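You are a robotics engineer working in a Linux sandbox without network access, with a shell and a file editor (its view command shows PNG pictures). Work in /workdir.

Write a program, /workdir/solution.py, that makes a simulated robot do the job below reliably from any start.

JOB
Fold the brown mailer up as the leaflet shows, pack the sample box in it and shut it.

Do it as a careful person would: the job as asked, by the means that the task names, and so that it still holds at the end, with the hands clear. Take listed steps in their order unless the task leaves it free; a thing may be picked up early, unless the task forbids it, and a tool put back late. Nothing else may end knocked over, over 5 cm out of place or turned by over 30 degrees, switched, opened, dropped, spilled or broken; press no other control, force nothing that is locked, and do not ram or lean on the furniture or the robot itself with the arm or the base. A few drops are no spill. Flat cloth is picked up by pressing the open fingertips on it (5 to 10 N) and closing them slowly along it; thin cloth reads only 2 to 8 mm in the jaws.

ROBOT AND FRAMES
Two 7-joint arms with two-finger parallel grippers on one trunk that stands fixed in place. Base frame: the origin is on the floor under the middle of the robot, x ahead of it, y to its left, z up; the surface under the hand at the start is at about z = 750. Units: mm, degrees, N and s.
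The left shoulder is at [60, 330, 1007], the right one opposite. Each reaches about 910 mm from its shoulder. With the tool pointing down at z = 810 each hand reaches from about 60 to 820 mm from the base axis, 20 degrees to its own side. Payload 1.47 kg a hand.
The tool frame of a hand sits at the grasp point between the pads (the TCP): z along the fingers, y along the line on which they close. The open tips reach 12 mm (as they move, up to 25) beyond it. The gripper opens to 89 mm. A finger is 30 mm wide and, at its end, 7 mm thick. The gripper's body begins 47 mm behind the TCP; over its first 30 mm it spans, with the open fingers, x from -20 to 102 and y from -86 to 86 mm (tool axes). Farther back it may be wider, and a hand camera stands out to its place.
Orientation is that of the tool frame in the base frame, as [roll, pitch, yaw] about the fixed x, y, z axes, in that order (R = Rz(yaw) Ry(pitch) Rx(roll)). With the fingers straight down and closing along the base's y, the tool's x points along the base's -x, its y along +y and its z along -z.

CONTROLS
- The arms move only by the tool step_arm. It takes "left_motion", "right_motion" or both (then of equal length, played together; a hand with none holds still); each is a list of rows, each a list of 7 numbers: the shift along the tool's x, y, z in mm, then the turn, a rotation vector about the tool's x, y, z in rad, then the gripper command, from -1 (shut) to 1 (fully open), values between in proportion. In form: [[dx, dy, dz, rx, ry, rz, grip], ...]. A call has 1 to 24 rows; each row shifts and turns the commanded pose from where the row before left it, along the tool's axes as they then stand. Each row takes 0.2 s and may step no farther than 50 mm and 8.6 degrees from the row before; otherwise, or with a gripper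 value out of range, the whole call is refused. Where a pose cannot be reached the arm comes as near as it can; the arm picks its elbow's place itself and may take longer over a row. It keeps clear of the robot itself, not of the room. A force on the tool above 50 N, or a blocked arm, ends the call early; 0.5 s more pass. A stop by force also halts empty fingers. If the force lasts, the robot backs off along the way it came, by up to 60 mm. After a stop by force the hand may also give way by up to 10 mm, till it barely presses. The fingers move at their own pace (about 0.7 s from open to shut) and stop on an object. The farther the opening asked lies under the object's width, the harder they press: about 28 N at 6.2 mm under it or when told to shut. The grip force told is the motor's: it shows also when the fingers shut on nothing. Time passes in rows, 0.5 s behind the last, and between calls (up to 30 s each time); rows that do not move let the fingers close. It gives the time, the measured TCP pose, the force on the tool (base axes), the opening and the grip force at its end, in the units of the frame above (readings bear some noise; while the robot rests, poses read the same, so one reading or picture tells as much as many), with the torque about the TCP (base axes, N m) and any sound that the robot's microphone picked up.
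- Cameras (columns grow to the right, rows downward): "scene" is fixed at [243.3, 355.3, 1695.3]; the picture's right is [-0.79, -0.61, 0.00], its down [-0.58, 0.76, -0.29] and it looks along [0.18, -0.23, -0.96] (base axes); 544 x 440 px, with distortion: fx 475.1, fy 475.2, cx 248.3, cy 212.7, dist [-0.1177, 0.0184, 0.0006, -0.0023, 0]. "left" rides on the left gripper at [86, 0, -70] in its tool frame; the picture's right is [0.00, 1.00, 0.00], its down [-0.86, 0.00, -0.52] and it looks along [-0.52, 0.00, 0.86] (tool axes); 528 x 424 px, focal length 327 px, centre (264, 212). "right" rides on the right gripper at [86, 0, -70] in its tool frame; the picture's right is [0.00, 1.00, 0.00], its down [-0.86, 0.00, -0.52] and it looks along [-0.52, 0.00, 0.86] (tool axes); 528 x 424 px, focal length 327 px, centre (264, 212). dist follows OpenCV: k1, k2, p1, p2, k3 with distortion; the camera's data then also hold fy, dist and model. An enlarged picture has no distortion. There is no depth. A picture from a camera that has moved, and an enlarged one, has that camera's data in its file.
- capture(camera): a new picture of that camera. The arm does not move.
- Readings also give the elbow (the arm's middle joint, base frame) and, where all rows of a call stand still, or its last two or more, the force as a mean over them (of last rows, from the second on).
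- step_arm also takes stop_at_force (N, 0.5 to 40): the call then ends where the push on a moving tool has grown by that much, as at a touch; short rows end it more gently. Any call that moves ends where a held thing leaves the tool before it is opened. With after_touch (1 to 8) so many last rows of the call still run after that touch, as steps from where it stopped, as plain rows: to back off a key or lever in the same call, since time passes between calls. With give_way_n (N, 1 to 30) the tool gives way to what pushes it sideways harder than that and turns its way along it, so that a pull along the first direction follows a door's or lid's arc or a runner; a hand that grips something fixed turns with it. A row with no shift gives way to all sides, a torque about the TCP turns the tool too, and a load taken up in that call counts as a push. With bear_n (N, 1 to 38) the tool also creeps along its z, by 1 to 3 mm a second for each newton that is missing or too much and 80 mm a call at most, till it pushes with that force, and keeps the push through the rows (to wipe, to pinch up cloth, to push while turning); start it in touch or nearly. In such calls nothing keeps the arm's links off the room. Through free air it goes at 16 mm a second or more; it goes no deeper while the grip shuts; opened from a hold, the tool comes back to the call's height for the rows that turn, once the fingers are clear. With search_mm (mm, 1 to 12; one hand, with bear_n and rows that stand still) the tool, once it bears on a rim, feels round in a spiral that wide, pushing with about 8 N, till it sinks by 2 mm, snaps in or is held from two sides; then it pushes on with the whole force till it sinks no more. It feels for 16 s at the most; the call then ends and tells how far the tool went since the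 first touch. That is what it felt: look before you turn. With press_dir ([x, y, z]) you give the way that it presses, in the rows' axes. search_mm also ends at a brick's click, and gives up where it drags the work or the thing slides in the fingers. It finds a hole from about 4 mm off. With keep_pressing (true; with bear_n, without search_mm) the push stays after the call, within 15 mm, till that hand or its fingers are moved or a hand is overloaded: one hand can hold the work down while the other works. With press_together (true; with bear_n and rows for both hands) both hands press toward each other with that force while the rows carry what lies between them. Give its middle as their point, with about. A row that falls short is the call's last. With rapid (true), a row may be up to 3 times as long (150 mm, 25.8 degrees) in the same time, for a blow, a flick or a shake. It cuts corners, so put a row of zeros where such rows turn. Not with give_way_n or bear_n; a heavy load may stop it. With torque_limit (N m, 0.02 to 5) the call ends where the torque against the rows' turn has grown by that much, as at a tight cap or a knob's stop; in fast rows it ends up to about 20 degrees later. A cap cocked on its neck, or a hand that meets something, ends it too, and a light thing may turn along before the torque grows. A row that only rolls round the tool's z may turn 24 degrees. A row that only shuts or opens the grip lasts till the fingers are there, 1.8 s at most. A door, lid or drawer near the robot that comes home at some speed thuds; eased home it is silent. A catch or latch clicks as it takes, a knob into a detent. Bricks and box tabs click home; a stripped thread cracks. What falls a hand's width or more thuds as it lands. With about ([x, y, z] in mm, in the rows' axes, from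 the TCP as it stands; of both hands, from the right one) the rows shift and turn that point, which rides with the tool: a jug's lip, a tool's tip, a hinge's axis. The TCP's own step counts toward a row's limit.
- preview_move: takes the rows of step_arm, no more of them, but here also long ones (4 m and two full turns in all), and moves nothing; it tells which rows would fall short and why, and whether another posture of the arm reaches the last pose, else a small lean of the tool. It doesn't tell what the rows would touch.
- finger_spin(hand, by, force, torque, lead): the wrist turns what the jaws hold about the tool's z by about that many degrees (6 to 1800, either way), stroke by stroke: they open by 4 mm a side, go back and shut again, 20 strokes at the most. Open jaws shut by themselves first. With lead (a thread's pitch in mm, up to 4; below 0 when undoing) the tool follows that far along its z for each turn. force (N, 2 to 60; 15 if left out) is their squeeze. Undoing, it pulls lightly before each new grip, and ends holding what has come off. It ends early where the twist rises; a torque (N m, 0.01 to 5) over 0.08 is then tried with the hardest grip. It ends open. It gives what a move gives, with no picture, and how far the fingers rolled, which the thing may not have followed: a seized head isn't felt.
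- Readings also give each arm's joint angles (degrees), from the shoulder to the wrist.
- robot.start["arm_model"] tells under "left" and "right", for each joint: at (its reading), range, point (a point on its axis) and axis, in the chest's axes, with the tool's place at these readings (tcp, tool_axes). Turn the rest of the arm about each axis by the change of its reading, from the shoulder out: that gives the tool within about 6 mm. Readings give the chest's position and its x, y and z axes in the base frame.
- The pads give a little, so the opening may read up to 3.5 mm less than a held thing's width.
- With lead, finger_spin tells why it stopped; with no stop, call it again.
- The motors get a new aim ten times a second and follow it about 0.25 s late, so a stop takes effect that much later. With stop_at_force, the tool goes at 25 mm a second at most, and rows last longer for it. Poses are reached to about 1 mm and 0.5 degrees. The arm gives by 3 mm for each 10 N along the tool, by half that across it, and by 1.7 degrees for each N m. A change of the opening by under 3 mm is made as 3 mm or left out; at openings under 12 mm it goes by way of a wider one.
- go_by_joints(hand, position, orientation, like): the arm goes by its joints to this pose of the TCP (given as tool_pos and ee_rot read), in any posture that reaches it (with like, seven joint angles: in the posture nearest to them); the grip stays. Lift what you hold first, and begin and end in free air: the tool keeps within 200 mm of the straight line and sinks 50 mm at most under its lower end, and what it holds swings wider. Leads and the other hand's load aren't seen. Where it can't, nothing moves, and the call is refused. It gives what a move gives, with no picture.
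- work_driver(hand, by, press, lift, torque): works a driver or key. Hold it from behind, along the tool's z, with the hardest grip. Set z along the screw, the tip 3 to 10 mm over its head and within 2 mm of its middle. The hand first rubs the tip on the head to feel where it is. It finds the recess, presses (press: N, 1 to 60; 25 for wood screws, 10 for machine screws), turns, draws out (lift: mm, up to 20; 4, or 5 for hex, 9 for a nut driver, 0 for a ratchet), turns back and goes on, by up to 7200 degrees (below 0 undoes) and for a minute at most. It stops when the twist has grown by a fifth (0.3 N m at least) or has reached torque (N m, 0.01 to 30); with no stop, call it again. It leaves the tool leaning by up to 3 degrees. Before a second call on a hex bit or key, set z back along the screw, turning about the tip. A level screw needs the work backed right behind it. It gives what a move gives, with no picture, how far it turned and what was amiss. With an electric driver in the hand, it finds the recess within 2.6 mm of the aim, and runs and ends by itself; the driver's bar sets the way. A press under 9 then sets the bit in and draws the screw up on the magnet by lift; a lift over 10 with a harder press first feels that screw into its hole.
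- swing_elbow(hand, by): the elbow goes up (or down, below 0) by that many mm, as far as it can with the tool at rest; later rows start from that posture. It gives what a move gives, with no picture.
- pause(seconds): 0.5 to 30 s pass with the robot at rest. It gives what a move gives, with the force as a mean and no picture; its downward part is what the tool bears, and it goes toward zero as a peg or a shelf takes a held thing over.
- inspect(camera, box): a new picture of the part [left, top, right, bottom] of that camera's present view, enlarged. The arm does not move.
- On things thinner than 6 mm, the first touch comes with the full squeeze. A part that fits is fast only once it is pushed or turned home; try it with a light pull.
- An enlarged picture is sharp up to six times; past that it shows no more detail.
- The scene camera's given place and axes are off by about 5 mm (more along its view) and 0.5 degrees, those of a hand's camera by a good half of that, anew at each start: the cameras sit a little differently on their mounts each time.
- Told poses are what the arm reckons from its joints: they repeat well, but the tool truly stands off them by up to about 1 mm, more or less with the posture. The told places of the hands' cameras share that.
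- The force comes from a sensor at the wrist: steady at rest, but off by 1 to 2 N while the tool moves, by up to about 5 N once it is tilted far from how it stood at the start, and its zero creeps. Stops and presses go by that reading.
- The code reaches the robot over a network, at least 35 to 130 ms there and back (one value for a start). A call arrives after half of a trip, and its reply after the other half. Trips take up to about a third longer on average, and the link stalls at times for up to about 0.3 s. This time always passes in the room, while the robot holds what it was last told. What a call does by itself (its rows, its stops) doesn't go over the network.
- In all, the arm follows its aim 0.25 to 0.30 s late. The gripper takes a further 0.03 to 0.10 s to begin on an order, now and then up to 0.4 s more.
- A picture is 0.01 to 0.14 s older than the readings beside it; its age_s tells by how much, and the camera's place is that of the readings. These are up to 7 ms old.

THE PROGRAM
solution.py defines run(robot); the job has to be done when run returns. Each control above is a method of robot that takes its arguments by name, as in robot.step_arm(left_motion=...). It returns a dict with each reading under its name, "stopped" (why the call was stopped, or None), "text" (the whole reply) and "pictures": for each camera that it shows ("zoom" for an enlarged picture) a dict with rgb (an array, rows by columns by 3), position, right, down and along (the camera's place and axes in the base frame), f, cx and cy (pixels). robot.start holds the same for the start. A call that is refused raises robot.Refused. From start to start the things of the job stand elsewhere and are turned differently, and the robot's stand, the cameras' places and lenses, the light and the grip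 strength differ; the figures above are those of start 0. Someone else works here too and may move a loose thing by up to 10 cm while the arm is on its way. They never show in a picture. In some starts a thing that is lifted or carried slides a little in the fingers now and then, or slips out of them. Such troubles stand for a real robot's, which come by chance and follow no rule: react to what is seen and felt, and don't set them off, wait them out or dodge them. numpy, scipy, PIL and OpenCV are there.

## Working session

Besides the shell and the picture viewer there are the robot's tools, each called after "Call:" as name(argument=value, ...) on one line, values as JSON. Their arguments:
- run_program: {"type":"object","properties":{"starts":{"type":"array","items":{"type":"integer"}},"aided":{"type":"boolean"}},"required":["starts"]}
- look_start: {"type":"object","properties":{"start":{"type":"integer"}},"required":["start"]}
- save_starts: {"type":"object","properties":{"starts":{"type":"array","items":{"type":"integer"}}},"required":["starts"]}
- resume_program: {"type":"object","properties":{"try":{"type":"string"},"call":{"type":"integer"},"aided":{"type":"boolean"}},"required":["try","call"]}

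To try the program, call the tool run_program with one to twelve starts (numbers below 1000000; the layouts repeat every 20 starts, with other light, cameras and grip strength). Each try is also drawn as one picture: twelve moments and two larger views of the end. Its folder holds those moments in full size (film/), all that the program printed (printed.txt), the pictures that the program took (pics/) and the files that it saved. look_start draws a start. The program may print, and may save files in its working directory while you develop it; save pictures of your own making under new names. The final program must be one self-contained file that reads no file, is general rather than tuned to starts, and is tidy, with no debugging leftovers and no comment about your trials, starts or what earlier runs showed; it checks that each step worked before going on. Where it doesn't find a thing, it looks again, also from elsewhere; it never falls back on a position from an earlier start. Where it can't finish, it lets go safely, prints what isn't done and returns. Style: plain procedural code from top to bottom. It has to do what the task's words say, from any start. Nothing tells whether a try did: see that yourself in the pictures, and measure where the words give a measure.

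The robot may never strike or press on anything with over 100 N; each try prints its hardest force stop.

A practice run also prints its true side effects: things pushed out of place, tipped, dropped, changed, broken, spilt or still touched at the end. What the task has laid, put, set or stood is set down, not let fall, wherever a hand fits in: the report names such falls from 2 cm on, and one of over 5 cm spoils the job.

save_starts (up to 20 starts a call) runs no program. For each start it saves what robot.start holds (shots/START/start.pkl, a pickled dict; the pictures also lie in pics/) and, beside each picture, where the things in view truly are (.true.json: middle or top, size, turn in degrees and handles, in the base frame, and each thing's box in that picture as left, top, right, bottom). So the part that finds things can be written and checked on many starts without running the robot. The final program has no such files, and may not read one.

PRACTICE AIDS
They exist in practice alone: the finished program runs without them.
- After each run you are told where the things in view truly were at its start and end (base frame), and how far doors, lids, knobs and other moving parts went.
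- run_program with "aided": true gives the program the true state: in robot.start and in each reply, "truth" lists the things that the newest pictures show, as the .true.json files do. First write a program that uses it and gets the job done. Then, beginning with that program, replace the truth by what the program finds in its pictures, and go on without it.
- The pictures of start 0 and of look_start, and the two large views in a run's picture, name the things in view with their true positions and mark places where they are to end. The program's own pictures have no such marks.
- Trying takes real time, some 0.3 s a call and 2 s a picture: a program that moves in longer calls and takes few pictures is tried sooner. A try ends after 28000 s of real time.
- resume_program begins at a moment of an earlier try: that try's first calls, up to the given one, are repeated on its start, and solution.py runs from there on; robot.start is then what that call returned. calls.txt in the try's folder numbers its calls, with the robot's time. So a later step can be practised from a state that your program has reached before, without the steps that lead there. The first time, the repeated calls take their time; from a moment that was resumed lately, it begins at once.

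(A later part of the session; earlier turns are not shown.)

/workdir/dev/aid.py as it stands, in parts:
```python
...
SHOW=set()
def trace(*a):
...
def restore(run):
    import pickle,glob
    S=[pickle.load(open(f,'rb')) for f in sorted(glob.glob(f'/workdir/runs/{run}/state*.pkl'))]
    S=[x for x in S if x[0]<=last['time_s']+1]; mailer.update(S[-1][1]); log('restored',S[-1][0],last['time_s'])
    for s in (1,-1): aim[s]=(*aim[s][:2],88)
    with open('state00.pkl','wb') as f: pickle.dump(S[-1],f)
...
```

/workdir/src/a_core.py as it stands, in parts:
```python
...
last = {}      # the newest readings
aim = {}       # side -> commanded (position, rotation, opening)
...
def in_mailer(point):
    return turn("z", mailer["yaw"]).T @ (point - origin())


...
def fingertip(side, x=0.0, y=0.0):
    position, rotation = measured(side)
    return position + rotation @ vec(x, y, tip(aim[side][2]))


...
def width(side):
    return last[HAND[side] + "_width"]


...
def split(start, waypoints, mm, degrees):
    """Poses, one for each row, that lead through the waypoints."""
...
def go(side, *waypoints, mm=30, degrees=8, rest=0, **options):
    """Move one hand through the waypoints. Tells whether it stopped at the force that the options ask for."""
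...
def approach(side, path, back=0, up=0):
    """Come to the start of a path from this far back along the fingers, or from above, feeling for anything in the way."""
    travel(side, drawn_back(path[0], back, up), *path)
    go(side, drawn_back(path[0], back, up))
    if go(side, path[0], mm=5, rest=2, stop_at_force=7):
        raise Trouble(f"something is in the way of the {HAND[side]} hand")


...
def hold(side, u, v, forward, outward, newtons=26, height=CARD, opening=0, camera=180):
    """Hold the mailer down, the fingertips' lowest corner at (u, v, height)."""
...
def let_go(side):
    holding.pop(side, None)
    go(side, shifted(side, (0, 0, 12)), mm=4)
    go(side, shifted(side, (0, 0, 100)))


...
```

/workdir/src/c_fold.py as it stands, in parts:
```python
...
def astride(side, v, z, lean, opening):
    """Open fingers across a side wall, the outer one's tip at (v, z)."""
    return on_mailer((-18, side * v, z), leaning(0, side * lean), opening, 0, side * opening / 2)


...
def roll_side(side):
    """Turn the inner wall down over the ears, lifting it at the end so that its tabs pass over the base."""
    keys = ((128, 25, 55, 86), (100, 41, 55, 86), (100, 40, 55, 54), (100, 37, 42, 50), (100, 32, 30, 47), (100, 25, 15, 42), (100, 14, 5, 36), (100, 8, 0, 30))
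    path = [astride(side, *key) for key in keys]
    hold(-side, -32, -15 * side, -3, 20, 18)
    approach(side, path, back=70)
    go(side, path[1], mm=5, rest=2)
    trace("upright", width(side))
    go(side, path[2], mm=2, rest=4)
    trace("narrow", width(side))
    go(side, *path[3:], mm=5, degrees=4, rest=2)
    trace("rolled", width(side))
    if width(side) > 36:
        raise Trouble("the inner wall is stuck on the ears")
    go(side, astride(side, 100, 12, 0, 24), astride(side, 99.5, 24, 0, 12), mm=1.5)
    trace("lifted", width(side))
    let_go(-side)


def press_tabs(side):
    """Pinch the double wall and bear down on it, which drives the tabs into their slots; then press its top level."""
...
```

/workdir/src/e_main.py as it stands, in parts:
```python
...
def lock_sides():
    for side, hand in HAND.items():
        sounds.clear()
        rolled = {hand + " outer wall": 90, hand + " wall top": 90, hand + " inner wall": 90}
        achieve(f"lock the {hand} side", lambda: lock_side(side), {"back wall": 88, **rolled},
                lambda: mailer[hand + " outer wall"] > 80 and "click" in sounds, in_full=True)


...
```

```bash
cd /workdir && cp bak/final_086.py solution.py; grep -h -B2 -A2 "passed its limit" runs/087_start105/log.txt | cut -c1-220; echo; grep -c "passed its limit" runs/0[678]*/log.txt | grep -v ":0"; grep -h -B1 "passed its limit" runs/07[5-9]*/log.txt runs/08*/log.txt | cut -c1-130
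```

```text
1146s narrow 53.9 d0,-1,-1,1|F=90 B=88 lO=90 lW=93 lI=87 lFE=90 lBE=90 rO=91 rW=55 rI=1 rFE=98 rBE=98|L-0.8,-0.0,15.9 R-0.1,-2.5,1.8
1150s rolled 30.7 d0,-1,-1,1|F=90 B=88 lO=90 lW=93 lI=87 lFE=90 lBE=90 rO=91 rW=99 rI=54 rFE=94 rBE=93|L-0.7,0.1,15.9 R-0.5,-2.2,4.4
  ! stopped in row 13 (left hand): the force on the tool passed its limit at 50 N (the readings are from after the stop); the commanded pose is now the measured one
1160s lifted 12.4 d1,-0,-1,-0|F=90 B=88 lO=90 lW=93 lI=87 lFE=90 lBE=90 rO=89 rW=71 rI=104 rFE=90 rBE=90|L-1.3,1.2,16.6 R1.1,0.7,2.9
1164s pinched 9.3 d0,1,0,-0|F=90 B=88 lW=93 lI=87 rO=90 rW=73 rI=107 rFE=90 rBE=90|R0.4,1.8,3.2

runs/063_start53/log.txt:1
runs/063_start55/log.txt:1
runs/069_start44/log.txt:1
runs/070_start72/log.txt:2
runs/074_start73/log.txt:1
runs/084_start98/log.txt:1
runs/087_start105/log.txt:1
1200s rolled 31.7 d1,-0,0,1|F=91 B=88 lO=90 lW=87 lI=93 lFE=90 lBE=90 rO=90 rW=99 rI=55 rFE=94 rBE=93|L0.3,2.0,25.1 R0.1,0.0,3.7
  ! stopped in row 13 (left hand): the force on the tool passed its limit at 50 N (the readings are from after the stop); the comm
--
1150s rolled 30.7 d0,-1,-1,1|F=90 B=88 lO=90 lW=93 lI=87 lFE=90 lBE=90 rO=91 rW=99 rI=54 rFE=94 rBE=93|L-0.7,0.1,15.9 R-0.5,-2.2,4
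  ! stopped in row 13 (left hand): the force on the tool passed its limit at 50 N (the readings are from after the stop); the comm
```

```bash
cd /workdir && grep -h -o "passed its limit at [0-9]* N" runs/*/log.txt runs/*/printed.txt 2>/dev/null | sort | uniq -c; dev/at 087_start105
```

```text
     15 passed its limit at 50 N
      1 passed its limit at 52 N
      1 passed its limit at 58 N
      1 passed its limit at 62 N
/workdir/runs/087_start105 01:42 02:77 03:110 05:171 06:194 07:208 08:246 09:278 10:315 11:351 12:382 13:425 14:476 15:516 16:555 17:583 18:611 19:640 20:672 21:715
```

```bash
cd /workdir && dev/mk <<'E'
restore('087_start105')
side=-1;hand='right'
SHOW.update({'rO','rW','rI'})
keys = ((128, 25, 55, 86), (100, 41, 55, 86), (100, 40, 55, 54), (100, 37, 42, 50), (100, 32, 30, 47), (100, 25, 15, 42), (100, 14, 5, 36), (100, 8, 0, 30))
path = [astride(side, *key) for key in keys]
hold(-side, -32, -15 * side, -3, 20, 18)
approach(side, path, back=70)
go(side, path[1], mm=5, rest=2)
go(side, path[2], mm=2, rest=4)
go(side, *path[3:], mm=5, degrees=4, rest=2)
trace("rolled", width(side))
for p in split(aim[side],[astride(side, 100, 12, 0, 24), astride(side, 99.5, 24, 0, 12)],1.5,8):
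    go(side,p,mm=2); trace("row",p[2],width(side),last['right_gripper_force'],in_mailer(fingertip(side))[2])
let_go(-side)
press_tabs(side)
E
```

```text
(no output)
```

Call:
resume_program(try="087_start105", call=516, aided=true)

```text
start 105: the program ran to its end; ended at 1200 s after 46 calls; force stops 0; side effects: none; picture: runs/088_start105/film.png
truly, at the start (base frame, mm): brown mailer middle [377.0, 111.0, 751.0], turned -19.0 degrees; sample box middle [356.0, -122.0, 763.0], turned -164.0 degrees; brown mailer inside top [378.0, 114.0, 753.0], turned -19.0 degrees; brown mailer lid middle [430.0, 266.0, 751.0], turned to -0.0 degrees (shut 90.0, open 0.0); brown mailer left lid wing middle [330.0, 302.0, 751.0], turned to 0.0 degrees (shut 90.0, open 0.0); brown mailer back wall middle [404.0, 189.0, 751.0], turned to -0.0 degrees (shut 90.0, open 0.0); brown mailer left back ear middle [290.0, 226.0, 751.0], turned to 0.0 degrees (shut 90.0, open 0.0); brown mailer tuck flap middle [455.0, 340.0, 751.0], turned to -0.0 degrees (shut 90.0, open 0.0); brown mailer right lid wing middle [531.0, 234.0, 751.0], turned to 0.0 degrees (shut 90.0, open 0.0); brown mailer right front ear middle [464.0, -5.0, 751.0], turned to -0.0 degrees (shut 90.0, open 0.0); brown mailer left outer wall middle [259.0, 151.0, 751.0], turned to -0.0 degrees (shut 90.0, open 0.0); brown mailer front wall middle [350.0, 32.0, 751.0], turned to 0.0 degrees (shut 90.0, open 0.0); brown mailer right back ear middle [517.0, 150.0, 751.0], turned to 0.0 degrees (shut 90.0, open 0.0); brown mailer left wall top middle [230.0, 160.0, 751.0], turned to -0.0 degrees (shut 90.0, open 0.0); brown mailer left inner wall middle [203.0, 170.0, 751.0], turned to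 -0.0 degrees (shut 90.0, open 0.0); brown mailer right outer wall middle [495.0, 71.0, 751.0], turned to -0.0 degrees (shut 90.0, open 0.0)
truly, at the end (base frame, mm): brown mailer middle [376.0, 2.0, 751.0], turned -90.0 degrees; sample box middle [399.0, -410.0, 763.0], turned -90.0 degrees; brown mailer inside top [380.0, 2.0, 753.0], turned -90.0 degrees; brown mailer right wall top middle [376.0, -94.0, 804.0], turned to 93.5 degrees (shut 90.0, open 0.0); brown mailer right outer wall middle [376.0, -97.0, 778.0], turned to 89.5 degrees (shut 90.0, open 0.0); brown mailer right inner wall middle [376.0, -90.0, 778.0], turned to 85.7 degrees (shut 90.0, open 0.0); brown mailer right front ear middle [345.0, -94.0, 777.0], turned to 90.0 degrees (shut 90.0, open 0.0); brown mailer right lid wing middle [433.0, -104.0, 861.0], turned to 0.1 degrees (shut 90.0, open 0.0); brown mailer lid middle [433.0, 2.0, 859.0], turned to 0.4 degrees (shut 90.0, open 0.0); brown mailer right back ear middle [408.0, -93.0, 777.0], turned to 89.9 degrees (shut 90.0, open 0.0); brown mailer tuck flap middle [433.0, 2.0, 937.0], turned to -0.0 degrees (shut 90.0, open 0.0); brown mailer front wall middle [319.0, 1.0, 778.0], turned to 90.4 degrees (shut 90.0, open 0.0); brown mailer left lid wing middle [432.0, 108.0, 861.0], turned to 0.1 degrees (shut 90.0, open 0.0); brown mailer back wall middle [432.0, 2.0, 778.0], turned to 89.5 degrees (shut 90.0, open 0.0); brown mailer left outer wall middle [375.0, 100.0, 778.0], turned to 89.5 degrees (shut 90.0, open 0.0); brown mailer left back ear middle [407.0, 97.0, 777.0], turned to 89.5 degrees (shut 90.0, open 0.0)
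truly, parts that move: brown mailer lid turns from 90 (shut) to 0 (open) degrees: -0 at the start, -3.9 to 6.6 on the way, 0.4 at the end; brown mailer left lid wing turns from 90 (shut) to 0 (open) degrees: 0 at the start, 0 to 0.5 on the way, 0.1 at the end; brown mailer back wall turns from 90 (shut) to 0 (open) degrees: -0 at the start, -0 to 156.6 on the way, 89.5 at the end; brown mailer left back ear turns from 90 (shut) to 0 (open) degrees: 0 at the start, -60.5 to 160.7 on the way, 89.5 at the end; brown mailer tuck flap turns from 90 (shut) to 0 (open) degrees: -0 at the start, -0 to -0 on the way, -0 at the end; brown mailer right lid wing turns from 90 (shut) to 0 (open) degrees: 0 at the start, 0 to 0.1 on the way, 0.1 at the end; brown mailer right front ear turns from 90 (shut) to 0 (open) degrees: -0 at the start, -57.4 to 164.3 on the way, 90 at the end; brown mailer left outer wall turns from 90 (shut) to 0 (open) degrees: -0 at the start, -0 to 90.6 on the way, 89.5 at the end
```

```bash
cd /workdir && cat runs/088_start105/log.txt | cut -c1-170
```

```text
restored 1114.0 1114.0
  ! stopped in row 18 (right hand): the held thing left the tool; the commanded pose is now the measured one
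1154s rolled 28.8 d0,-1,-1,1|rO=90 rW=99 rI=57|L-0.9,0.9,14.1 R-0.2,-1.4,0.3
1155s row 28.0 28.5 2.9 9.9 d0,-1,-1,1|rO=90 rW=98 rI=57|L-0.8,0.8,14.1 R0.6,-0.5,-1.8
1157s row 26.0 26.4 2.4 10.0 d0,-1,-1,1|rO=90 rW=98 rI=60|L-0.9,1.0,14.2 R0.7,-1.2,0.2
1158s row 24.0 25.1 4.7 11.0 d0,-1,-1,-0|rO=89 rW=98 rI=62|L-1.0,1.1,14.1 R0.5,-2.5,-0.9
1159s row 22.7 24.8 6.4 11.5 d0,-1,0,-0|rO=89 rW=97 rI=63|L-1.4,1.6,17.0 R-0.5,0.7,-4.1
1161s row 21.3 23.2 6.0 12.9 d0,-1,0,1|rO=89 rW=92 rI=70|L-1.6,2.0,17.8 R0.9,-1.4,-6.9
1162s row 20.0 22.0 8.0 14.1 d0,-1,0,-0|rO=89 rW=89 rI=74|L-1.7,2.0,17.8 R1.0,-1.6,-7.2
1164s row 18.7 20.5 7.1 15.0 d0,-1,0,1 tilt1|rO=89 rW=85 rI=80|L-1.4,2.0,18.0 R-0.3,-0.7,-7.8
  ! stopped in row 1 (right hand): the held thing left the tool; the commanded pose is now the measured one
1170s row 17.3 18.0 4.7 17.1 d1,-0,-1,1|rO=89 rW=80 rI=87|L-1.6,1.7,16.7 R1.3,0.6,-0.4
1171s row 16.0 17.7 3.7 18.7 d0,-1,-1,1|rO=89 rW=79 rI=89|L-1.7,1.5,17.0 R2.3,0.9,0.5
   ~ heard: click, click
  ! stopped in row 1 (right hand): the held thing left the tool; the commanded pose is now the measured one
1178s row 14.7 14.3 0.1 21.1 d0,-1,-1,-0|rO=90 rW=80 rI=99|L-1.7,1.7,16.5
1179s row 13.3 14.3 0.0 22.2 d0,-1,-1,-0|rO=90 rW=80 rI=99|L-1.6,1.5,16.7
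1180s row 12.0 11.5 1.1 22.5 d0,-1,-1,-0|rO=90 rW=81 rI=98|L-1.6,1.5,16.5 R0.1,-1.1,-0.7
1185s pinched 9.6 d0,-0,0,-0|rO=90 rW=81 rI=99|
1189s pushed d0,-0,-1,-0|rO=90 rW=83 rI=98|R-11.6,-11.4,41.8
1191s open d0,-0,-1,-0|rO=90 rW=83 rI=96|
1198s top d1,-0,-1,-0|rO=91 rW=94 rI=86|R-9.3,-8.2,28.3
```

```bash
cd /workdir && python - <<'E'
s=open('src/c_fold.py').read()
s=s.replace("""astride(side, 100, 12, 0, 24), astride(side, 99.5, 24, 0, 12), mm=1.5)""","""astride(side, 100, 12, 0, 24), astride(side, 99.7, 20, 0, 17), mm=1.2, rest=2)""")
open('src/c_fold.py','w').write(s)
E
cat > dev/lock.sh <<'X'
#!/bin/bash
dev/mk <<E
restore('$1')
SHOW.update({'rO','rW','rI','lO','lW','lI'})
lock_sides()
E
X
chmod +x dev/lock.sh; dev/lock.sh 087_start105; dev/at 087_start100; dev/at 087_start108
```

```text
/workdir/runs/087_start100 01:43 02:81 04:142 05:165 06:179 07:217 08:249 09:286 10:323 11:354 12:391 13:434 14:469 15:505 16:531 17:560 18:589 19:621 20:664
/workdir/runs/087_start108 01:42 02:80 04:141 05:164 06:178 07:214 08:246 09:282 10:319 11:351 12:389 13:433 14:469 15:504 16:533 17:560 18:589 19:621 20:667
```

Call:
resume_program(try="087_start105", call=476, aided=true)

```text
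start 105: the program ran to its end; ended at 1183 s after 73 calls; force stops 0; side effects: none; picture: runs/089_start105/film.png
truly, at the start (base frame, mm): brown mailer middle [377.0, 111.0, 751.0], turned -19.0 degrees; sample box middle [356.0, -122.0, 763.0], turned -164.0 degrees; brown mailer inside top [378.0, 114.0, 753.0], turned -19.0 degrees; brown mailer lid middle [430.0, 266.0, 751.0], turned to -0.0 degrees (shut 90.0, open 0.0); brown mailer left lid wing middle [330.0, 302.0, 751.0], turned to 0.0 degrees (shut 90.0, open 0.0); brown mailer back wall middle [404.0, 189.0, 751.0], turned to -0.0 degrees (shut 90.0, open 0.0); brown mailer left back ear middle [290.0, 226.0, 751.0], turned to 0.0 degrees (shut 90.0, open 0.0); brown mailer tuck flap middle [455.0, 340.0, 751.0], turned to -0.0 degrees (shut 90.0, open 0.0); brown mailer right lid wing middle [531.0, 234.0, 751.0], turned to 0.0 degrees (shut 90.0, open 0.0); brown mailer right front ear middle [464.0, -5.0, 751.0], turned to -0.0 degrees (shut 90.0, open 0.0); brown mailer left outer wall middle [259.0, 151.0, 751.0], turned to -0.0 degrees (shut 90.0, open 0.0); brown mailer front wall middle [350.0, 32.0, 751.0], turned to 0.0 degrees (shut 90.0, open 0.0); brown mailer right back ear middle [517.0, 150.0, 751.0], turned to 0.0 degrees (shut 90.0, open 0.0); brown mailer left wall top middle [230.0, 160.0, 751.0], turned to -0.0 degrees (shut 90.0, open 0.0); brown mailer left inner wall middle [203.0, 170.0, 751.0], turned to -0.0 degrees (shut 90.0, open 0.0); brown mailer right outer wall middle [495.0, 71.0, 751.0], turned to -0.0 degrees (shut 90.0, open 0.0)
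truly, at the end (base frame, mm): brown mailer middle [377.0, 1.0, 751.0], turned -90.0 degrees; sample box middle [399.0, -410.0, 763.0], turned -90.0 degrees; brown mailer inside top [381.0, 1.0, 753.0], turned -90.0 degrees; brown mailer left lid wing middle [434.0, 108.0, 861.0], turned to 0.1 degrees (shut 90.0, open 0.0); brown mailer right lid wing middle [435.0, -105.0, 861.0], turned to 0.1 degrees (shut 90.0, open 0.0); brown mailer tuck flap middle [435.0, 1.0, 937.0], turned to -0.0 degrees (shut 90.0, open 0.0); brown mailer left wall top middle [377.0, 96.0, 804.0], turned to 91.9 degrees (shut 90.0, open 0.0); brown mailer right wall top middle [378.0, -94.0, 804.0], turned to 92.6 degrees (shut 90.0, open 0.0); brown mailer left outer wall middle [377.0, 100.0, 778.0], turned to 89.5 degrees (shut 90.0, open 0.0); brown mailer lid middle [434.0, 1.0, 859.0], turned to 0.5 degrees (shut 90.0, open 0.0); brown mailer right outer wall middle [378.0, -98.0, 778.0], turned to 89.5 degrees (shut 90.0, open 0.0); brown mailer left inner wall middle [377.0, 92.0, 778.0], turned to 87.3 degrees (shut 90.0, open 0.0); brown mailer right inner wall middle [378.0, -90.0, 778.0], turned to 86.6 degrees (shut 90.0, open 0.0); brown mailer front wall middle [321.0, 1.0, 778.0], turned to 90.6 degrees (shut 90.0, open 0.0); brown mailer back wall middle [434.0, 1.0, 778.0], turned to 89.3 degrees (shut 90.0, open 0.0)
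truly, parts that move: brown mailer lid turns from 90 (shut) to 0 (open) degrees: -0 at the start, -3.9 to 6.6 on the way, 0.5 at the end; brown mailer left lid wing turns from 90 (shut) to 0 (open) degrees: 0 at the start, 0 to 0.5 on the way, 0.1 at the end; brown mailer back wall turns from 90 (shut) to 0 (open) degrees: -0 at the start, -0 to 156.6 on the way, 89.3 at the end; brown mailer left back ear turns from 90 (shut) to 0 (open) degrees: 0 at the start, -60.5 to 160.7 on the way, 89.5 at the end; brown mailer tuck flap turns from 90 (shut) to 0 (open) degrees: -0 at the start, -0 to -0 on the way, -0 at the end; brown mailer right lid wing turns from 90 (shut) to 0 (open) degrees: 0 at the start, 0 to 0.1 on the way, 0.1 at the end; brown mailer right front ear turns from 90 (shut) to 0 (open) degrees: -0 at the start, -57.4 to 164.3 on the way, 89.5 at the end; brown mailer left outer wall turns from 90 (shut) to 0 (open) degrees: -0 at the start, -0 to 90.6 on the way, 89.5 at the end
```

```bash
cd /workdir && cat runs/089_start105/log.txt | grep -v -E "upright|narrow" | cut -c1-130; dev/lock.sh 084_start98
```

```text
restored 1033.7 1033.7
1034s STEP lock the left side d1,-1,-1,-0|lO=52 lW=54 lI=1 rO=52 rW=55 rI=2|
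1070s rolled 30.7 d1,-1,-1,-0|lO=90 lW=98 lI=58 rO=52 rI=2|L-0.7,-1.3,1.2 R-0.9,-0.6,16.4
1074s lifted 18.0 d1,-0,-1,1|lO=89 lW=81 lI=87 rO=51 rI=2|L0.2,-3.1,-3.2 R-1.2,-0.4,18.7
1079s pinched 9.3 d1,1,1,-0|lO=90 lW=70 lI=110 rI=1|
   ~ heard: click, click
1083s pushed d2,1,-1,-0|lO=90 lW=80 lI=100 rI=1|L-10.2,11.2,33.6
1085s open d2,-0,-1,-0|lO=90 lW=80 lI=99 rI=1|
1093s top d2,-0,-1,-0|lO=91 lW=93 lI=87 rI=1|L-9.6,7.9,25.5
1106s look01 416 d0.4,-0.8,-0.6,-0.1 F=90 B=88 lO=89/90 lW=98/92 lI=90/87 lFE=96/90 lBE=96/90 rO=50/50 rW=45/55 rI=16/1 rFE=96/98 
1106s STEP lock the right side d0,-1,-1,-0|lO=90 lW=92 lI=87 rO=50 rW=55 rI=1|
  ! stopped in row 18 (right hand): the held thing left the tool; the commanded pose is now the measured one
1147s rolled 30.1 d0,-1,-1,-0|lO=90 lW=92 lI=87 rO=90 rW=98 rI=57|L-0.3,0.2,16.1
1151s lifted 18.0 d0,-1,-1,-0|lO=90 lW=92 lI=87 rO=89 rW=81 rI=86|L-0.6,1.1,16.6 R0.1,-0.9,-4.9
1156s pinched 9.3 d0,0,2,-0|lW=92 lI=87 rO=90 rW=71 rI=110|
   ~ heard: click, click
1159s pushed d1,0,-1,-0|lW=92 lI=87 rO=90 rW=80 rI=101|R-8.7,-9.5,29.1
1162s open d1,0,-1,-0|lW=92 lI=87 rO=90 rW=80 rI=99|
1170s top d1,0,-1,-0|lW=92 lI=87 rO=91 rW=93 rI=87|R-8.7,-6.0,26.9
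1183s look02 453 d0.2,-1.1,-0.6,-0.0 F=90 B=89 lO=89/90 lW=98/92 lI=90/87 lFE=96/90 lBE=96/90 rO=89/90 rW=91/93 rI=90/87 rFE=96/90
```

Call:
resume_program(try="084_start98", call=483, aided=true)

```text
start 98: the program ran to its end; ended at 1232 s after 76 calls; force stops 0; side effects: none; picture: runs/090_start98/film.png
truly, at the start (base frame, mm): brown mailer middle [593.0, 237.0, 751.0], turned -26.0 degrees; sample box middle [523.0, -159.0, 763.0], turned -91.0 degrees; brown mailer inside top [595.0, 241.0, 753.0], turned -26.0 degrees; brown mailer left inner wall middle [428.0, 319.0, 751.0], turned to 0.0 degrees (shut 90.0, open 0.0); brown mailer left front ear middle [450.0, 217.0, 751.0], turned to -0.0 degrees (shut 90.0, open 0.0); brown mailer left wall top middle [455.0, 306.0, 751.0], turned to 0.0 degrees (shut 90.0, open 0.0); brown mailer left outer wall middle [481.0, 293.0, 751.0], turned to -0.0 degrees (shut 90.0, open 0.0); brown mailer left back ear middle [523.0, 364.0, 751.0], turned to 0.0 degrees (shut 90.0, open 0.0); brown mailer front wall middle [557.0, 163.0, 751.0], turned to 0.0 degrees (shut 90.0, open 0.0); brown mailer back wall middle [630.0, 312.0, 751.0], turned to -0.0 degrees (shut 90.0, open 0.0); brown mailer left lid wing middle [572.0, 433.0, 751.0], turned to 0.0 degrees (shut 90.0, open 0.0); brown mailer right front ear middle [664.0, 111.0, 751.0], turned to -0.0 degrees (shut 90.0, open 0.0)
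truly, at the end (base frame, mm): brown mailer middle [490.0, -1.0, 751.0], turned -90.0 degrees; sample box middle [423.0, -414.0, 763.0], turned -90.0 degrees; brown mailer inside top [494.0, -1.0, 753.0], turned -90.0 degrees; brown mailer left lid wing middle [547.0, 106.0, 861.0], turned to 0.1 degrees (shut 90.0, open 0.0); brown mailer right lid wing middle [549.0, -107.0, 861.0], turned to 0.0 degrees (shut 90.0, open 0.0); brown mailer tuck flap middle [548.0, 0.0, 937.0], turned to -0.0 degrees (shut 90.0, open 0.0); brown mailer left wall top middle [490.0, 94.0, 805.0], turned to 87.1 degrees (shut 90.0, open 0.0); brown mailer right wall top middle [491.0, -96.0, 805.0], turned to 85.1 degrees (shut 90.0, open 0.0); brown mailer lid middle [548.0, 0.0, 859.0], turned to 0.4 degrees (shut 90.0, open 0.0); brown mailer left outer wall middle [490.0, 98.0, 778.0], turned to 89.5 degrees (shut 90.0, open 0.0); brown mailer right outer wall middle [491.0, -100.0, 778.0], turned to 89.5 degrees (shut 90.0, open 0.0); brown mailer left inner wall middle [490.0, 90.0, 779.0], turned to 92.1 degrees (shut 90.0, open 0.0); brown mailer right inner wall middle [491.0, -92.0, 779.0], turned to 94.1 degrees (shut 90.0, open 0.0); brown mailer front wall middle [434.0, -1.0, 778.0], turned to 90.7 degrees (shut 90.0, open 0.0); brown mailer back wall middle [547.0, 0.0, 778.0], turned to 89.3 degrees (shut 90.0, open 0.0)
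truly, parts that move: brown mailer left inner wall turns from 90 (shut) to 0 (open) degrees: 0 at the start, 0 to 109.4 on the way, 92.1 at the end; brown mailer left front ear turns from 90 (shut) to 0 (open) degrees: -0 at the start, -63 to 161.8 on the way, 89.5 at the end; brown mailer left wall top turns from 90 (shut) to 0 (open) degrees: 0 at the start, -0.7 to 98.6 on the way, 87.1 at the end; brown mailer left outer wall turns from 90 (shut) to 0 (open) degrees: -0 at the start, -0 to 90.5 on the way, 89.5 at the end; brown mailer left back ear turns from 90 (shut) to 0 (open) degrees: 0 at the start, -63.3 to 163.1 on the way, 89.5 at the end; brown mailer front wall turns from 90 (shut) to 0 (open) degrees: 0 at the start, 0 to 156.1 on the way, 90.7 at the end; brown mailer back wall turns from 90 (shut) to 0 (open) degrees: -0 at the start, -0 to 157.4 on the way, 89.3 at the end; brown mailer left lid wing turns from 90 (shut) to 0 (open) degrees: 0 at the start, 0 to 0.5 on the way, 0.1 at the end
```

```bash
cd /workdir && cat runs/090_start98/log.txt | grep -v -E "upright|narrow" | cut -c1-130
```

```text
restored 1078.0 1078.0
1078s STEP lock the left side d0,-0,0,1|lO=50 lW=44 lI=17 rO=52 rW=54 rI=2|R-4.2,-1.3,1.0
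1114s rolled 28.4 d0,-0,0,1|lO=90 lW=99 lI=58 rO=52 rI=2|L1.2,0.8,3.7 R-1.3,-0.4,15.8
1118s lifted 16.7 d0,-0,0,1|lO=90 lW=78 lI=90 rO=52 rW=54|L0.2,1.4,-0.5 R-1.6,-0.9,16.0
  ! stopped in row 3 (left hand): the held thing left the tool; the commanded pose is now the measured one
1123s pinched 9.2 d0,-0,3,1|lO=90 lW=71 lI=109 rI=1|L0.7,-0.1,-0.5 R-1.5,-0.3,0.9
1127s pushed d0,-1,0,1|lO=90 lW=72 lI=108 rI=1|L-6.0,7.5,23.1 R-1.5,-0.3,0.8
1129s open d0,-0,0,1|lO=90 lW=75 lI=104 rI=1|R-1.6,-0.5,0.8
   ~ heard: click, click
1137s top d0,-0,0,1|lO=90 lW=88 lI=93 rI=1|L-4.3,4.1,19.2 R-1.7,-0.4,0.7
1151s look01 419 d0.2,0.5,0.0,0.8 F=90 B=88 lO=89/90 lW=90/87 lI=90/92 lFE=96/90 lBE=94/90 rO=50/50 rW=46/54 rI=14/1 rFE=96/97 rBE
1151s STEP lock the right side d0,1,0,1|lO=90 lW=87 lI=92 rO=50 rW=54 rI=1|R-3.9,-1.0,0.1
  ! stopped in row 17 (right hand): the held thing left the tool; the commanded pose is now the measured one
1194s rolled 29.3 d0,-0,0,1|lO=90 lW=87 lI=92 rO=90 rW=99 rI=57|L-0.1,2.5,15.6 R0.1,-0.2,3.0
1198s lifted 17.2 d0,-0,0,1|lO=90 lW=87 lI=92 rO=89 rW=71 rI=96|L-0.6,2.9,16.6 R-0.2,-1.7,-5.3
  ! stopped in row 2 (right hand): the held thing left the tool; the commanded pose is now the measured one
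1204s pinched 9.2 d0,1,2,-0|lW=87 lI=92 rO=90 rW=70 rI=110|L0.7,0.5,-0.1
1208s pushed d0,1,0,-0|lW=87 lI=92 rO=90 rW=72 rI=108|L0.6,0.5,-0.0 R-5.9,-4.7,22.2
1210s open d0,1,0,-0|lW=87 lI=92 rO=90 rW=76 rI=102|L0.7,0.4,-0.1
   ~ heard: click, click
1218s top d0,1,0,-0|lW=87 lI=92 rO=90 rW=85 rI=95|L0.7,0.5,-0.1 R-3.4,-2.4,15.2
1232s look02 450 d-0.3,-0.1,0.0,-0.0 F=90 B=89 lO=89/90 lW=90/87 lI=90/92 lFE=96/90 lBE=94/90 rO=89/90 rW=90/85 rI=90/94 rFE=96/90
```

```bash
cd /workdir && dev/final
```

```text
1287 solution.py
```

Call:
run_program(starts=[110,111,112,113,114,115,116,117,118,119], aided=false)

```text
start 110: the program ran to its end; ended at 1485 s after 671 calls; force stops 0; side effects: none; picture: runs/091_start110/film.png
truly, at the start (base frame, mm): brown mailer middle [356.0, 41.0, 751.0], turned -87.0 degrees; sample box middle [395.0, -272.0, 763.0], turned -69.0 degrees; brown mailer inside top [360.0, 41.0, 753.0], turned -87.0 degrees; brown mailer left back ear middle [431.0, 165.0, 751.0], turned to 0.0 degrees (shut 90.0, open 0.0); brown mailer left lid wing middle [515.0, 156.0, 751.0], turned to 0.0 degrees (shut 90.0, open 0.0); brown mailer left outer wall middle [349.0, 166.0, 751.0], turned to -0.0 degrees (shut 90.0, open 0.0); brown mailer left wall top middle [347.0, 196.0, 751.0], turned to 0.0 degrees (shut 90.0, open 0.0); brown mailer back wall middle [439.0, 45.0, 751.0], turned to -0.0 degrees (shut 90.0, open 0.0); brown mailer left inner wall middle [346.0, 225.0, 751.0], turned to 0.0 degrees (shut 90.0, open 0.0); brown mailer lid middle [520.0, 50.0, 751.0], turned to -0.0 degrees (shut 90.0, open 0.0); brown mailer left front ear middle [267.0, 156.0, 751.0], turned to -0.0 degrees (shut 90.0, open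 0.0); brown mailer right lid wing middle [527.0, -56.0, 751.0], turned to 0.0 degrees (shut 90.0, open 0.0); brown mailer tuck flap middle [597.0, 54.0, 751.0], turned to -0.0 degrees (shut 90.0, open 0.0); brown mailer front wall middle [273.0, 36.0, 751.0], turned to 0.0 degrees (shut 90.0, open 0.0); brown mailer right back ear middle [444.0, -74.0, 751.0], turned to 0.0 degrees (shut 90.0, open 0.0); brown mailer right inner wall middle [366.0, -143.0, 751.0], turned to 0.0 degrees (shut 90.0, open 0.0)
truly, at the end (base frame, mm): brown mailer left wall top middle [423.0, 93.0, 805.0], turned to 89.5 degrees (shut 90.0, open 0.0); brown mailer right wall top middle [427.0, -98.0, 805.0], turned to 89.0 degrees (shut 90.0, open 0.0); brown mailer left outer wall middle [423.0, 96.0, 778.0], turned to 89.5 degrees (shut 90.0, open 0.0); brown mailer left lid wing middle [424.0, 82.0, 783.0], turned to 96.3 degrees (shut 90.0, open 0.0); brown mailer right outer wall middle [427.0, -101.0, 778.0], turned to 89.5 degrees (shut 90.0, open 0.0); brown mailer right lid wing middle [427.0, -87.0, 783.0], turned to 97.3 degrees (shut 90.0, open 0.0); brown mailer left inner wall middle [423.0, 89.0, 779.0], turned to 89.8 degrees (shut 90.0, open 0.0); brown mailer right inner wall middle [427.0, -94.0, 779.0], turned to 90.3 degrees (shut 90.0, open 0.0); brown mailer lid middle [426.0, -2.0, 802.0], turned to 91.3 degrees (shut 90.0, open 0.0); brown mailer front wall middle [368.0, -4.0, 778.0], turned to 89.3 degrees (shut 90.0, open 0.0); brown mailer tuck flap middle [371.0, -4.0, 777.0], turned to 88.2 degrees (shut 90.0, open 0.0); brown mailer back wall middle [481.0, -1.0, 778.0], turned to 91.1 degrees (shut 90.0, open 0.0)
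truly, parts that move: brown mailer left back ear turns from 90 (shut) to 0 (open) degrees: 0 at the start, -60.5 to 161.3 on the way, 89.5 at the end; brown mailer left lid wing turns from 90 (shut) to 0 (open) degrees: 0 at the start, 0 to 161.3 on the way, 96.3 at the end; brown mailer left outer wall turns from 90 (shut) to 0 (open) degrees: -0 at the start, -0 to 90.7 on the way, 89.5 at the end; brown mailer left wall top turns from 90 (shut) to 0 (open) degrees: 0 at the start, -0.7 to 98.8 on the way, 89.5 at the end; brown mailer back wall turns from 90 (shut) to 0 (open) degrees: -0 at the start, -0 to 156.6 on the way, 91.1 at the end; brown mailer left inner wall turns from 90 (shut) to 0 (open) degrees: 0 at the start, 0 to 108.7 on the way, 89.8 at the end; brown mailer lid turns from 90 (shut) to 0 (open) degrees: -0 at the start, -62.9 to 91.3 on the way, 91.3 at the end; brown mailer left front ear turns from 90 (shut) to 0 (open) degrees: -0 at the start, -61.9 to 163.5 on the way, 89.5 at the end
The mailer is folded, packed and shut.

start 111: the program ran to its end; ended at 1509 s after 698 calls; force stops 0; side effects: none; picture: runs/091_start111/film.png
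truly, at the start (base frame, mm): brown mailer middle [417.0, 338.0, 751.0], turned -115.0 degrees; sample box middle [350.0, -27.0, 763.0], turned 16.0 degrees; brown mailer inside top [420.0, 336.0, 753.0], turned -115.0 degrees; brown mailer right lid wing middle [522.0, 172.0, 751.0], turned to 0.0 degrees (shut 90.0, open 0.0); brown mailer right back ear middle [440.0, 195.0, 751.0], turned to 0.0 degrees (shut 90.0, open 0.0); brown mailer right inner wall middle [339.0, 171.0, 751.0], turned to 0.0 degrees (shut 90.0, open 0.0); brown mailer right wall top middle [351.0, 198.0, 751.0], turned to 0.0 degrees (shut 90.0, open 0.0); brown mailer right outer wall middle [364.0, 225.0, 751.0], turned to -0.0 degrees (shut 90.0, open 0.0); brown mailer left front ear middle [394.0, 481.0, 751.0], turned to -0.0 degrees (shut 90.0, open 0.0); brown mailer front wall middle [342.0, 373.0, 751.0], turned to 0.0 degrees (shut 90.0, open 0.0); brown mailer lid middle [566.0, 268.0, 751.0], turned to -0.0 degrees (shut 90.0, open 0.0); brown mailer left outer wall middle [470.0, 451.0, 751.0], turned to -0.0 degrees (shut 90.0, open 0.0); brown mailer left wall top middle [483.0, 478.0, 751.0], turned to 0.0 degrees (shut 90.0, open 0.0); brown mailer left inner wall middle [495.0, 505.0, 751.0], turned to 0.0 degrees (shut 90.0, open 0.0); brown mailer back wall middle [492.0, 303.0, 751.0], turned to -0.0 degrees (shut 90.0, open 0.0); brown mailer tuck flap middle [636.0, 235.0, 751.0], turned to -0.0 degrees (shut 90.0, open 0.0)
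truly, at the end (base frame, mm): brown mailer left wall top middle [426.0, 95.0, 805.0], turned to 89.0 degrees (shut 90.0, open 0.0); brown mailer right wall top middle [429.0, -95.0, 805.0], turned to 89.3 degrees (shut 90.0, open 0.0); brown mailer left outer wall middle [426.0, 99.0, 778.0], turned to 89.5 degrees (shut 90.0, open 0.0); brown mailer left lid wing middle [427.0, 85.0, 783.0], turned to 96.1 degrees (shut 90.0, open 0.0); brown mailer right outer wall middle [429.0, -99.0, 778.0], turned to 89.5 degrees (shut 90.0, open 0.0); brown mailer right lid wing middle [429.0, -85.0, 783.0], turned to 97.0 degrees (shut 90.0, open 0.0); brown mailer left inner wall middle [427.0, 91.0, 779.0], turned to 90.2 degrees (shut 90.0, open 0.0); brown mailer right inner wall middle [429.0, -91.0, 779.0], turned to 90.0 degrees (shut 90.0, open 0.0); brown mailer lid middle [428.0, 0.0, 802.0], turned to 91.3 degrees (shut 90.0, open 0.0); brown mailer front wall middle [371.0, -1.0, 778.0], turned to 89.3 degrees (shut 90.0, open 0.0); brown mailer tuck flap middle [374.0, -1.0, 777.0], turned to 88.2 degrees (shut 90.0, open 0.0); brown mailer back wall middle [484.0, 1.0, 778.0], turned to 91.1 degrees (shut 90.0, open 0.0)
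truly, parts that move: brown mailer right lid wing turns from 90 (shut) to 0 (open) degrees: 0 at the start, 0 to 162 on the way, 97 at the end; brown mailer right back ear turns from 90 (shut) to 0 (open) degrees: 0 at the start, -59 to 160.6 on the way, 89.5 at the end; brown mailer right inner wall turns from 90 (shut) to 0 (open) degrees: 0 at the start, 0 to 109 on the way, 90 at the end; brown mailer right wall top turns from 90 (shut) to 0 (open) degrees: 0 at the start, -0.7 to 98.8 on the way, 89.3 at the end; brown mailer right outer wall turns from 90 (shut) to 0 (open) degrees: -0 at the start, -0 to 90.6 on the way, 89.5 at the end; brown mailer left front ear turns from 90 (shut) to 0 (open) degrees: -0 at the start, -56.7 to 162.5 on the way, 89.5 at the end; brown mailer front wall turns from 90 (shut) to 0 (open) degrees: 0 at the start, 0 to 154.3 on the way, 89.3 at the end; brown mailer lid turns from 90 (shut) to 0 (open) degrees: -0 at the start, -63.7 to 91.3 on the way, 91.3 at the end
Trouble: the sample box is not in the fingers
The mailer is folded, packed and shut.

start 112: the program ran to its end; ended at 1496 s after 678 calls; force stops 0; side effects: none; picture: runs/091_start112/film.png
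truly, at the start (base frame, mm): brown mailer middle [429.0, 165.0, 751.0], turned -119.0 degrees; sample box middle [399.0, -215.0, 763.0], turned 121.0 degrees; brown mailer inside top [432.0, 163.0, 753.0], turned -119.0 degrees; brown mailer left front ear middle [415.0, 310.0, 751.0], turned to -0.0 degrees (shut 90.0, open 0.0); brown mailer left outer wall middle [489.0, 275.0, 751.0], turned to -0.0 degrees (shut 90.0, open 0.0); brown mailer left wall top middle [504.0, 301.0, 751.0], turned to 0.0 degrees (shut 90.0, open 0.0); brown mailer left inner wall middle [518.0, 326.0, 751.0], turned to 0.0 degrees (shut 90.0, open 0.0); brown mailer left back ear middle [558.0, 230.0, 751.0], turned to 0.0 degrees (shut 90.0, open 0.0); brown mailer front wall middle [356.0, 206.0, 751.0], turned to 0.0 degrees (shut 90.0, open 0.0); brown mailer back wall middle [501.0, 125.0, 751.0], turned to -0.0 degrees (shut 90.0, open 0.0); brown mailer right inner wall middle [339.0, 4.0, 751.0], turned to 0.0 degrees (shut 90.0, open 0.0); brown mailer right wall top middle [354.0, 30.0, 751.0], turned to 0.0 degrees (shut 90.0, open 0.0); brown mailer right back ear middle [442.0, 21.0, 751.0], turned to 0.0 degrees (shut 90.0, open 0.0); brown mailer left lid wing middle [625.0, 178.0, 751.0], turned to 0.0 degrees (shut 90.0, open 0.0); brown mailer right outer wall middle [368.0, 56.0, 751.0], turned to -0.0 degrees (shut 90.0, open 0.0); brown mailer right lid wing middle [522.0, -8.0, 751.0], turned to 0.0 degrees (shut 90.0, open 0.0)
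truly, at the end (base frame, mm): brown mailer right wall top middle [390.0, -95.0, 805.0], turned to 88.6 degrees (shut 90.0, open 0.0); brown mailer left wall top middle [385.0, 95.0, 804.0], turned to 93.0 degrees (shut 90.0, open 0.0); brown mailer right outer wall middle [390.0, -98.0, 778.0], turned to 89.5 degrees (shut 90.0, open 0.0); brown mailer right lid wing middle [390.0, -84.0, 783.0], turned to 97.3 degrees (shut 90.0, open 0.0); brown mailer left outer wall middle [385.0, 99.0, 778.0], turned to 89.5 degrees (shut 90.0, open 0.0); brown mailer left lid wing middle [385.0, 86.0, 783.0], turned to 95.0 degrees (shut 90.0, open 0.0); brown mailer right inner wall middle [390.0, -91.0, 779.0], turned to 90.7 degrees (shut 90.0, open 0.0); brown mailer left inner wall middle [385.0, 92.0, 778.0], turned to 86.3 degrees (shut 90.0, open 0.0); brown mailer lid middle [388.0, 0.0, 802.0], turned to 91.3 degrees (shut 90.0, open 0.0); brown mailer front wall middle [331.0, -1.0, 778.0], turned to 89.3 degrees (shut 90.0, open 0.0); brown mailer tuck flap middle [334.0, -1.0, 777.0], turned to 88.2 degrees (shut 90.0, open 0.0); brown mailer back wall middle [444.0, 2.0, 778.0], turned to 91.1 degrees (shut 90.0, open 0.0)
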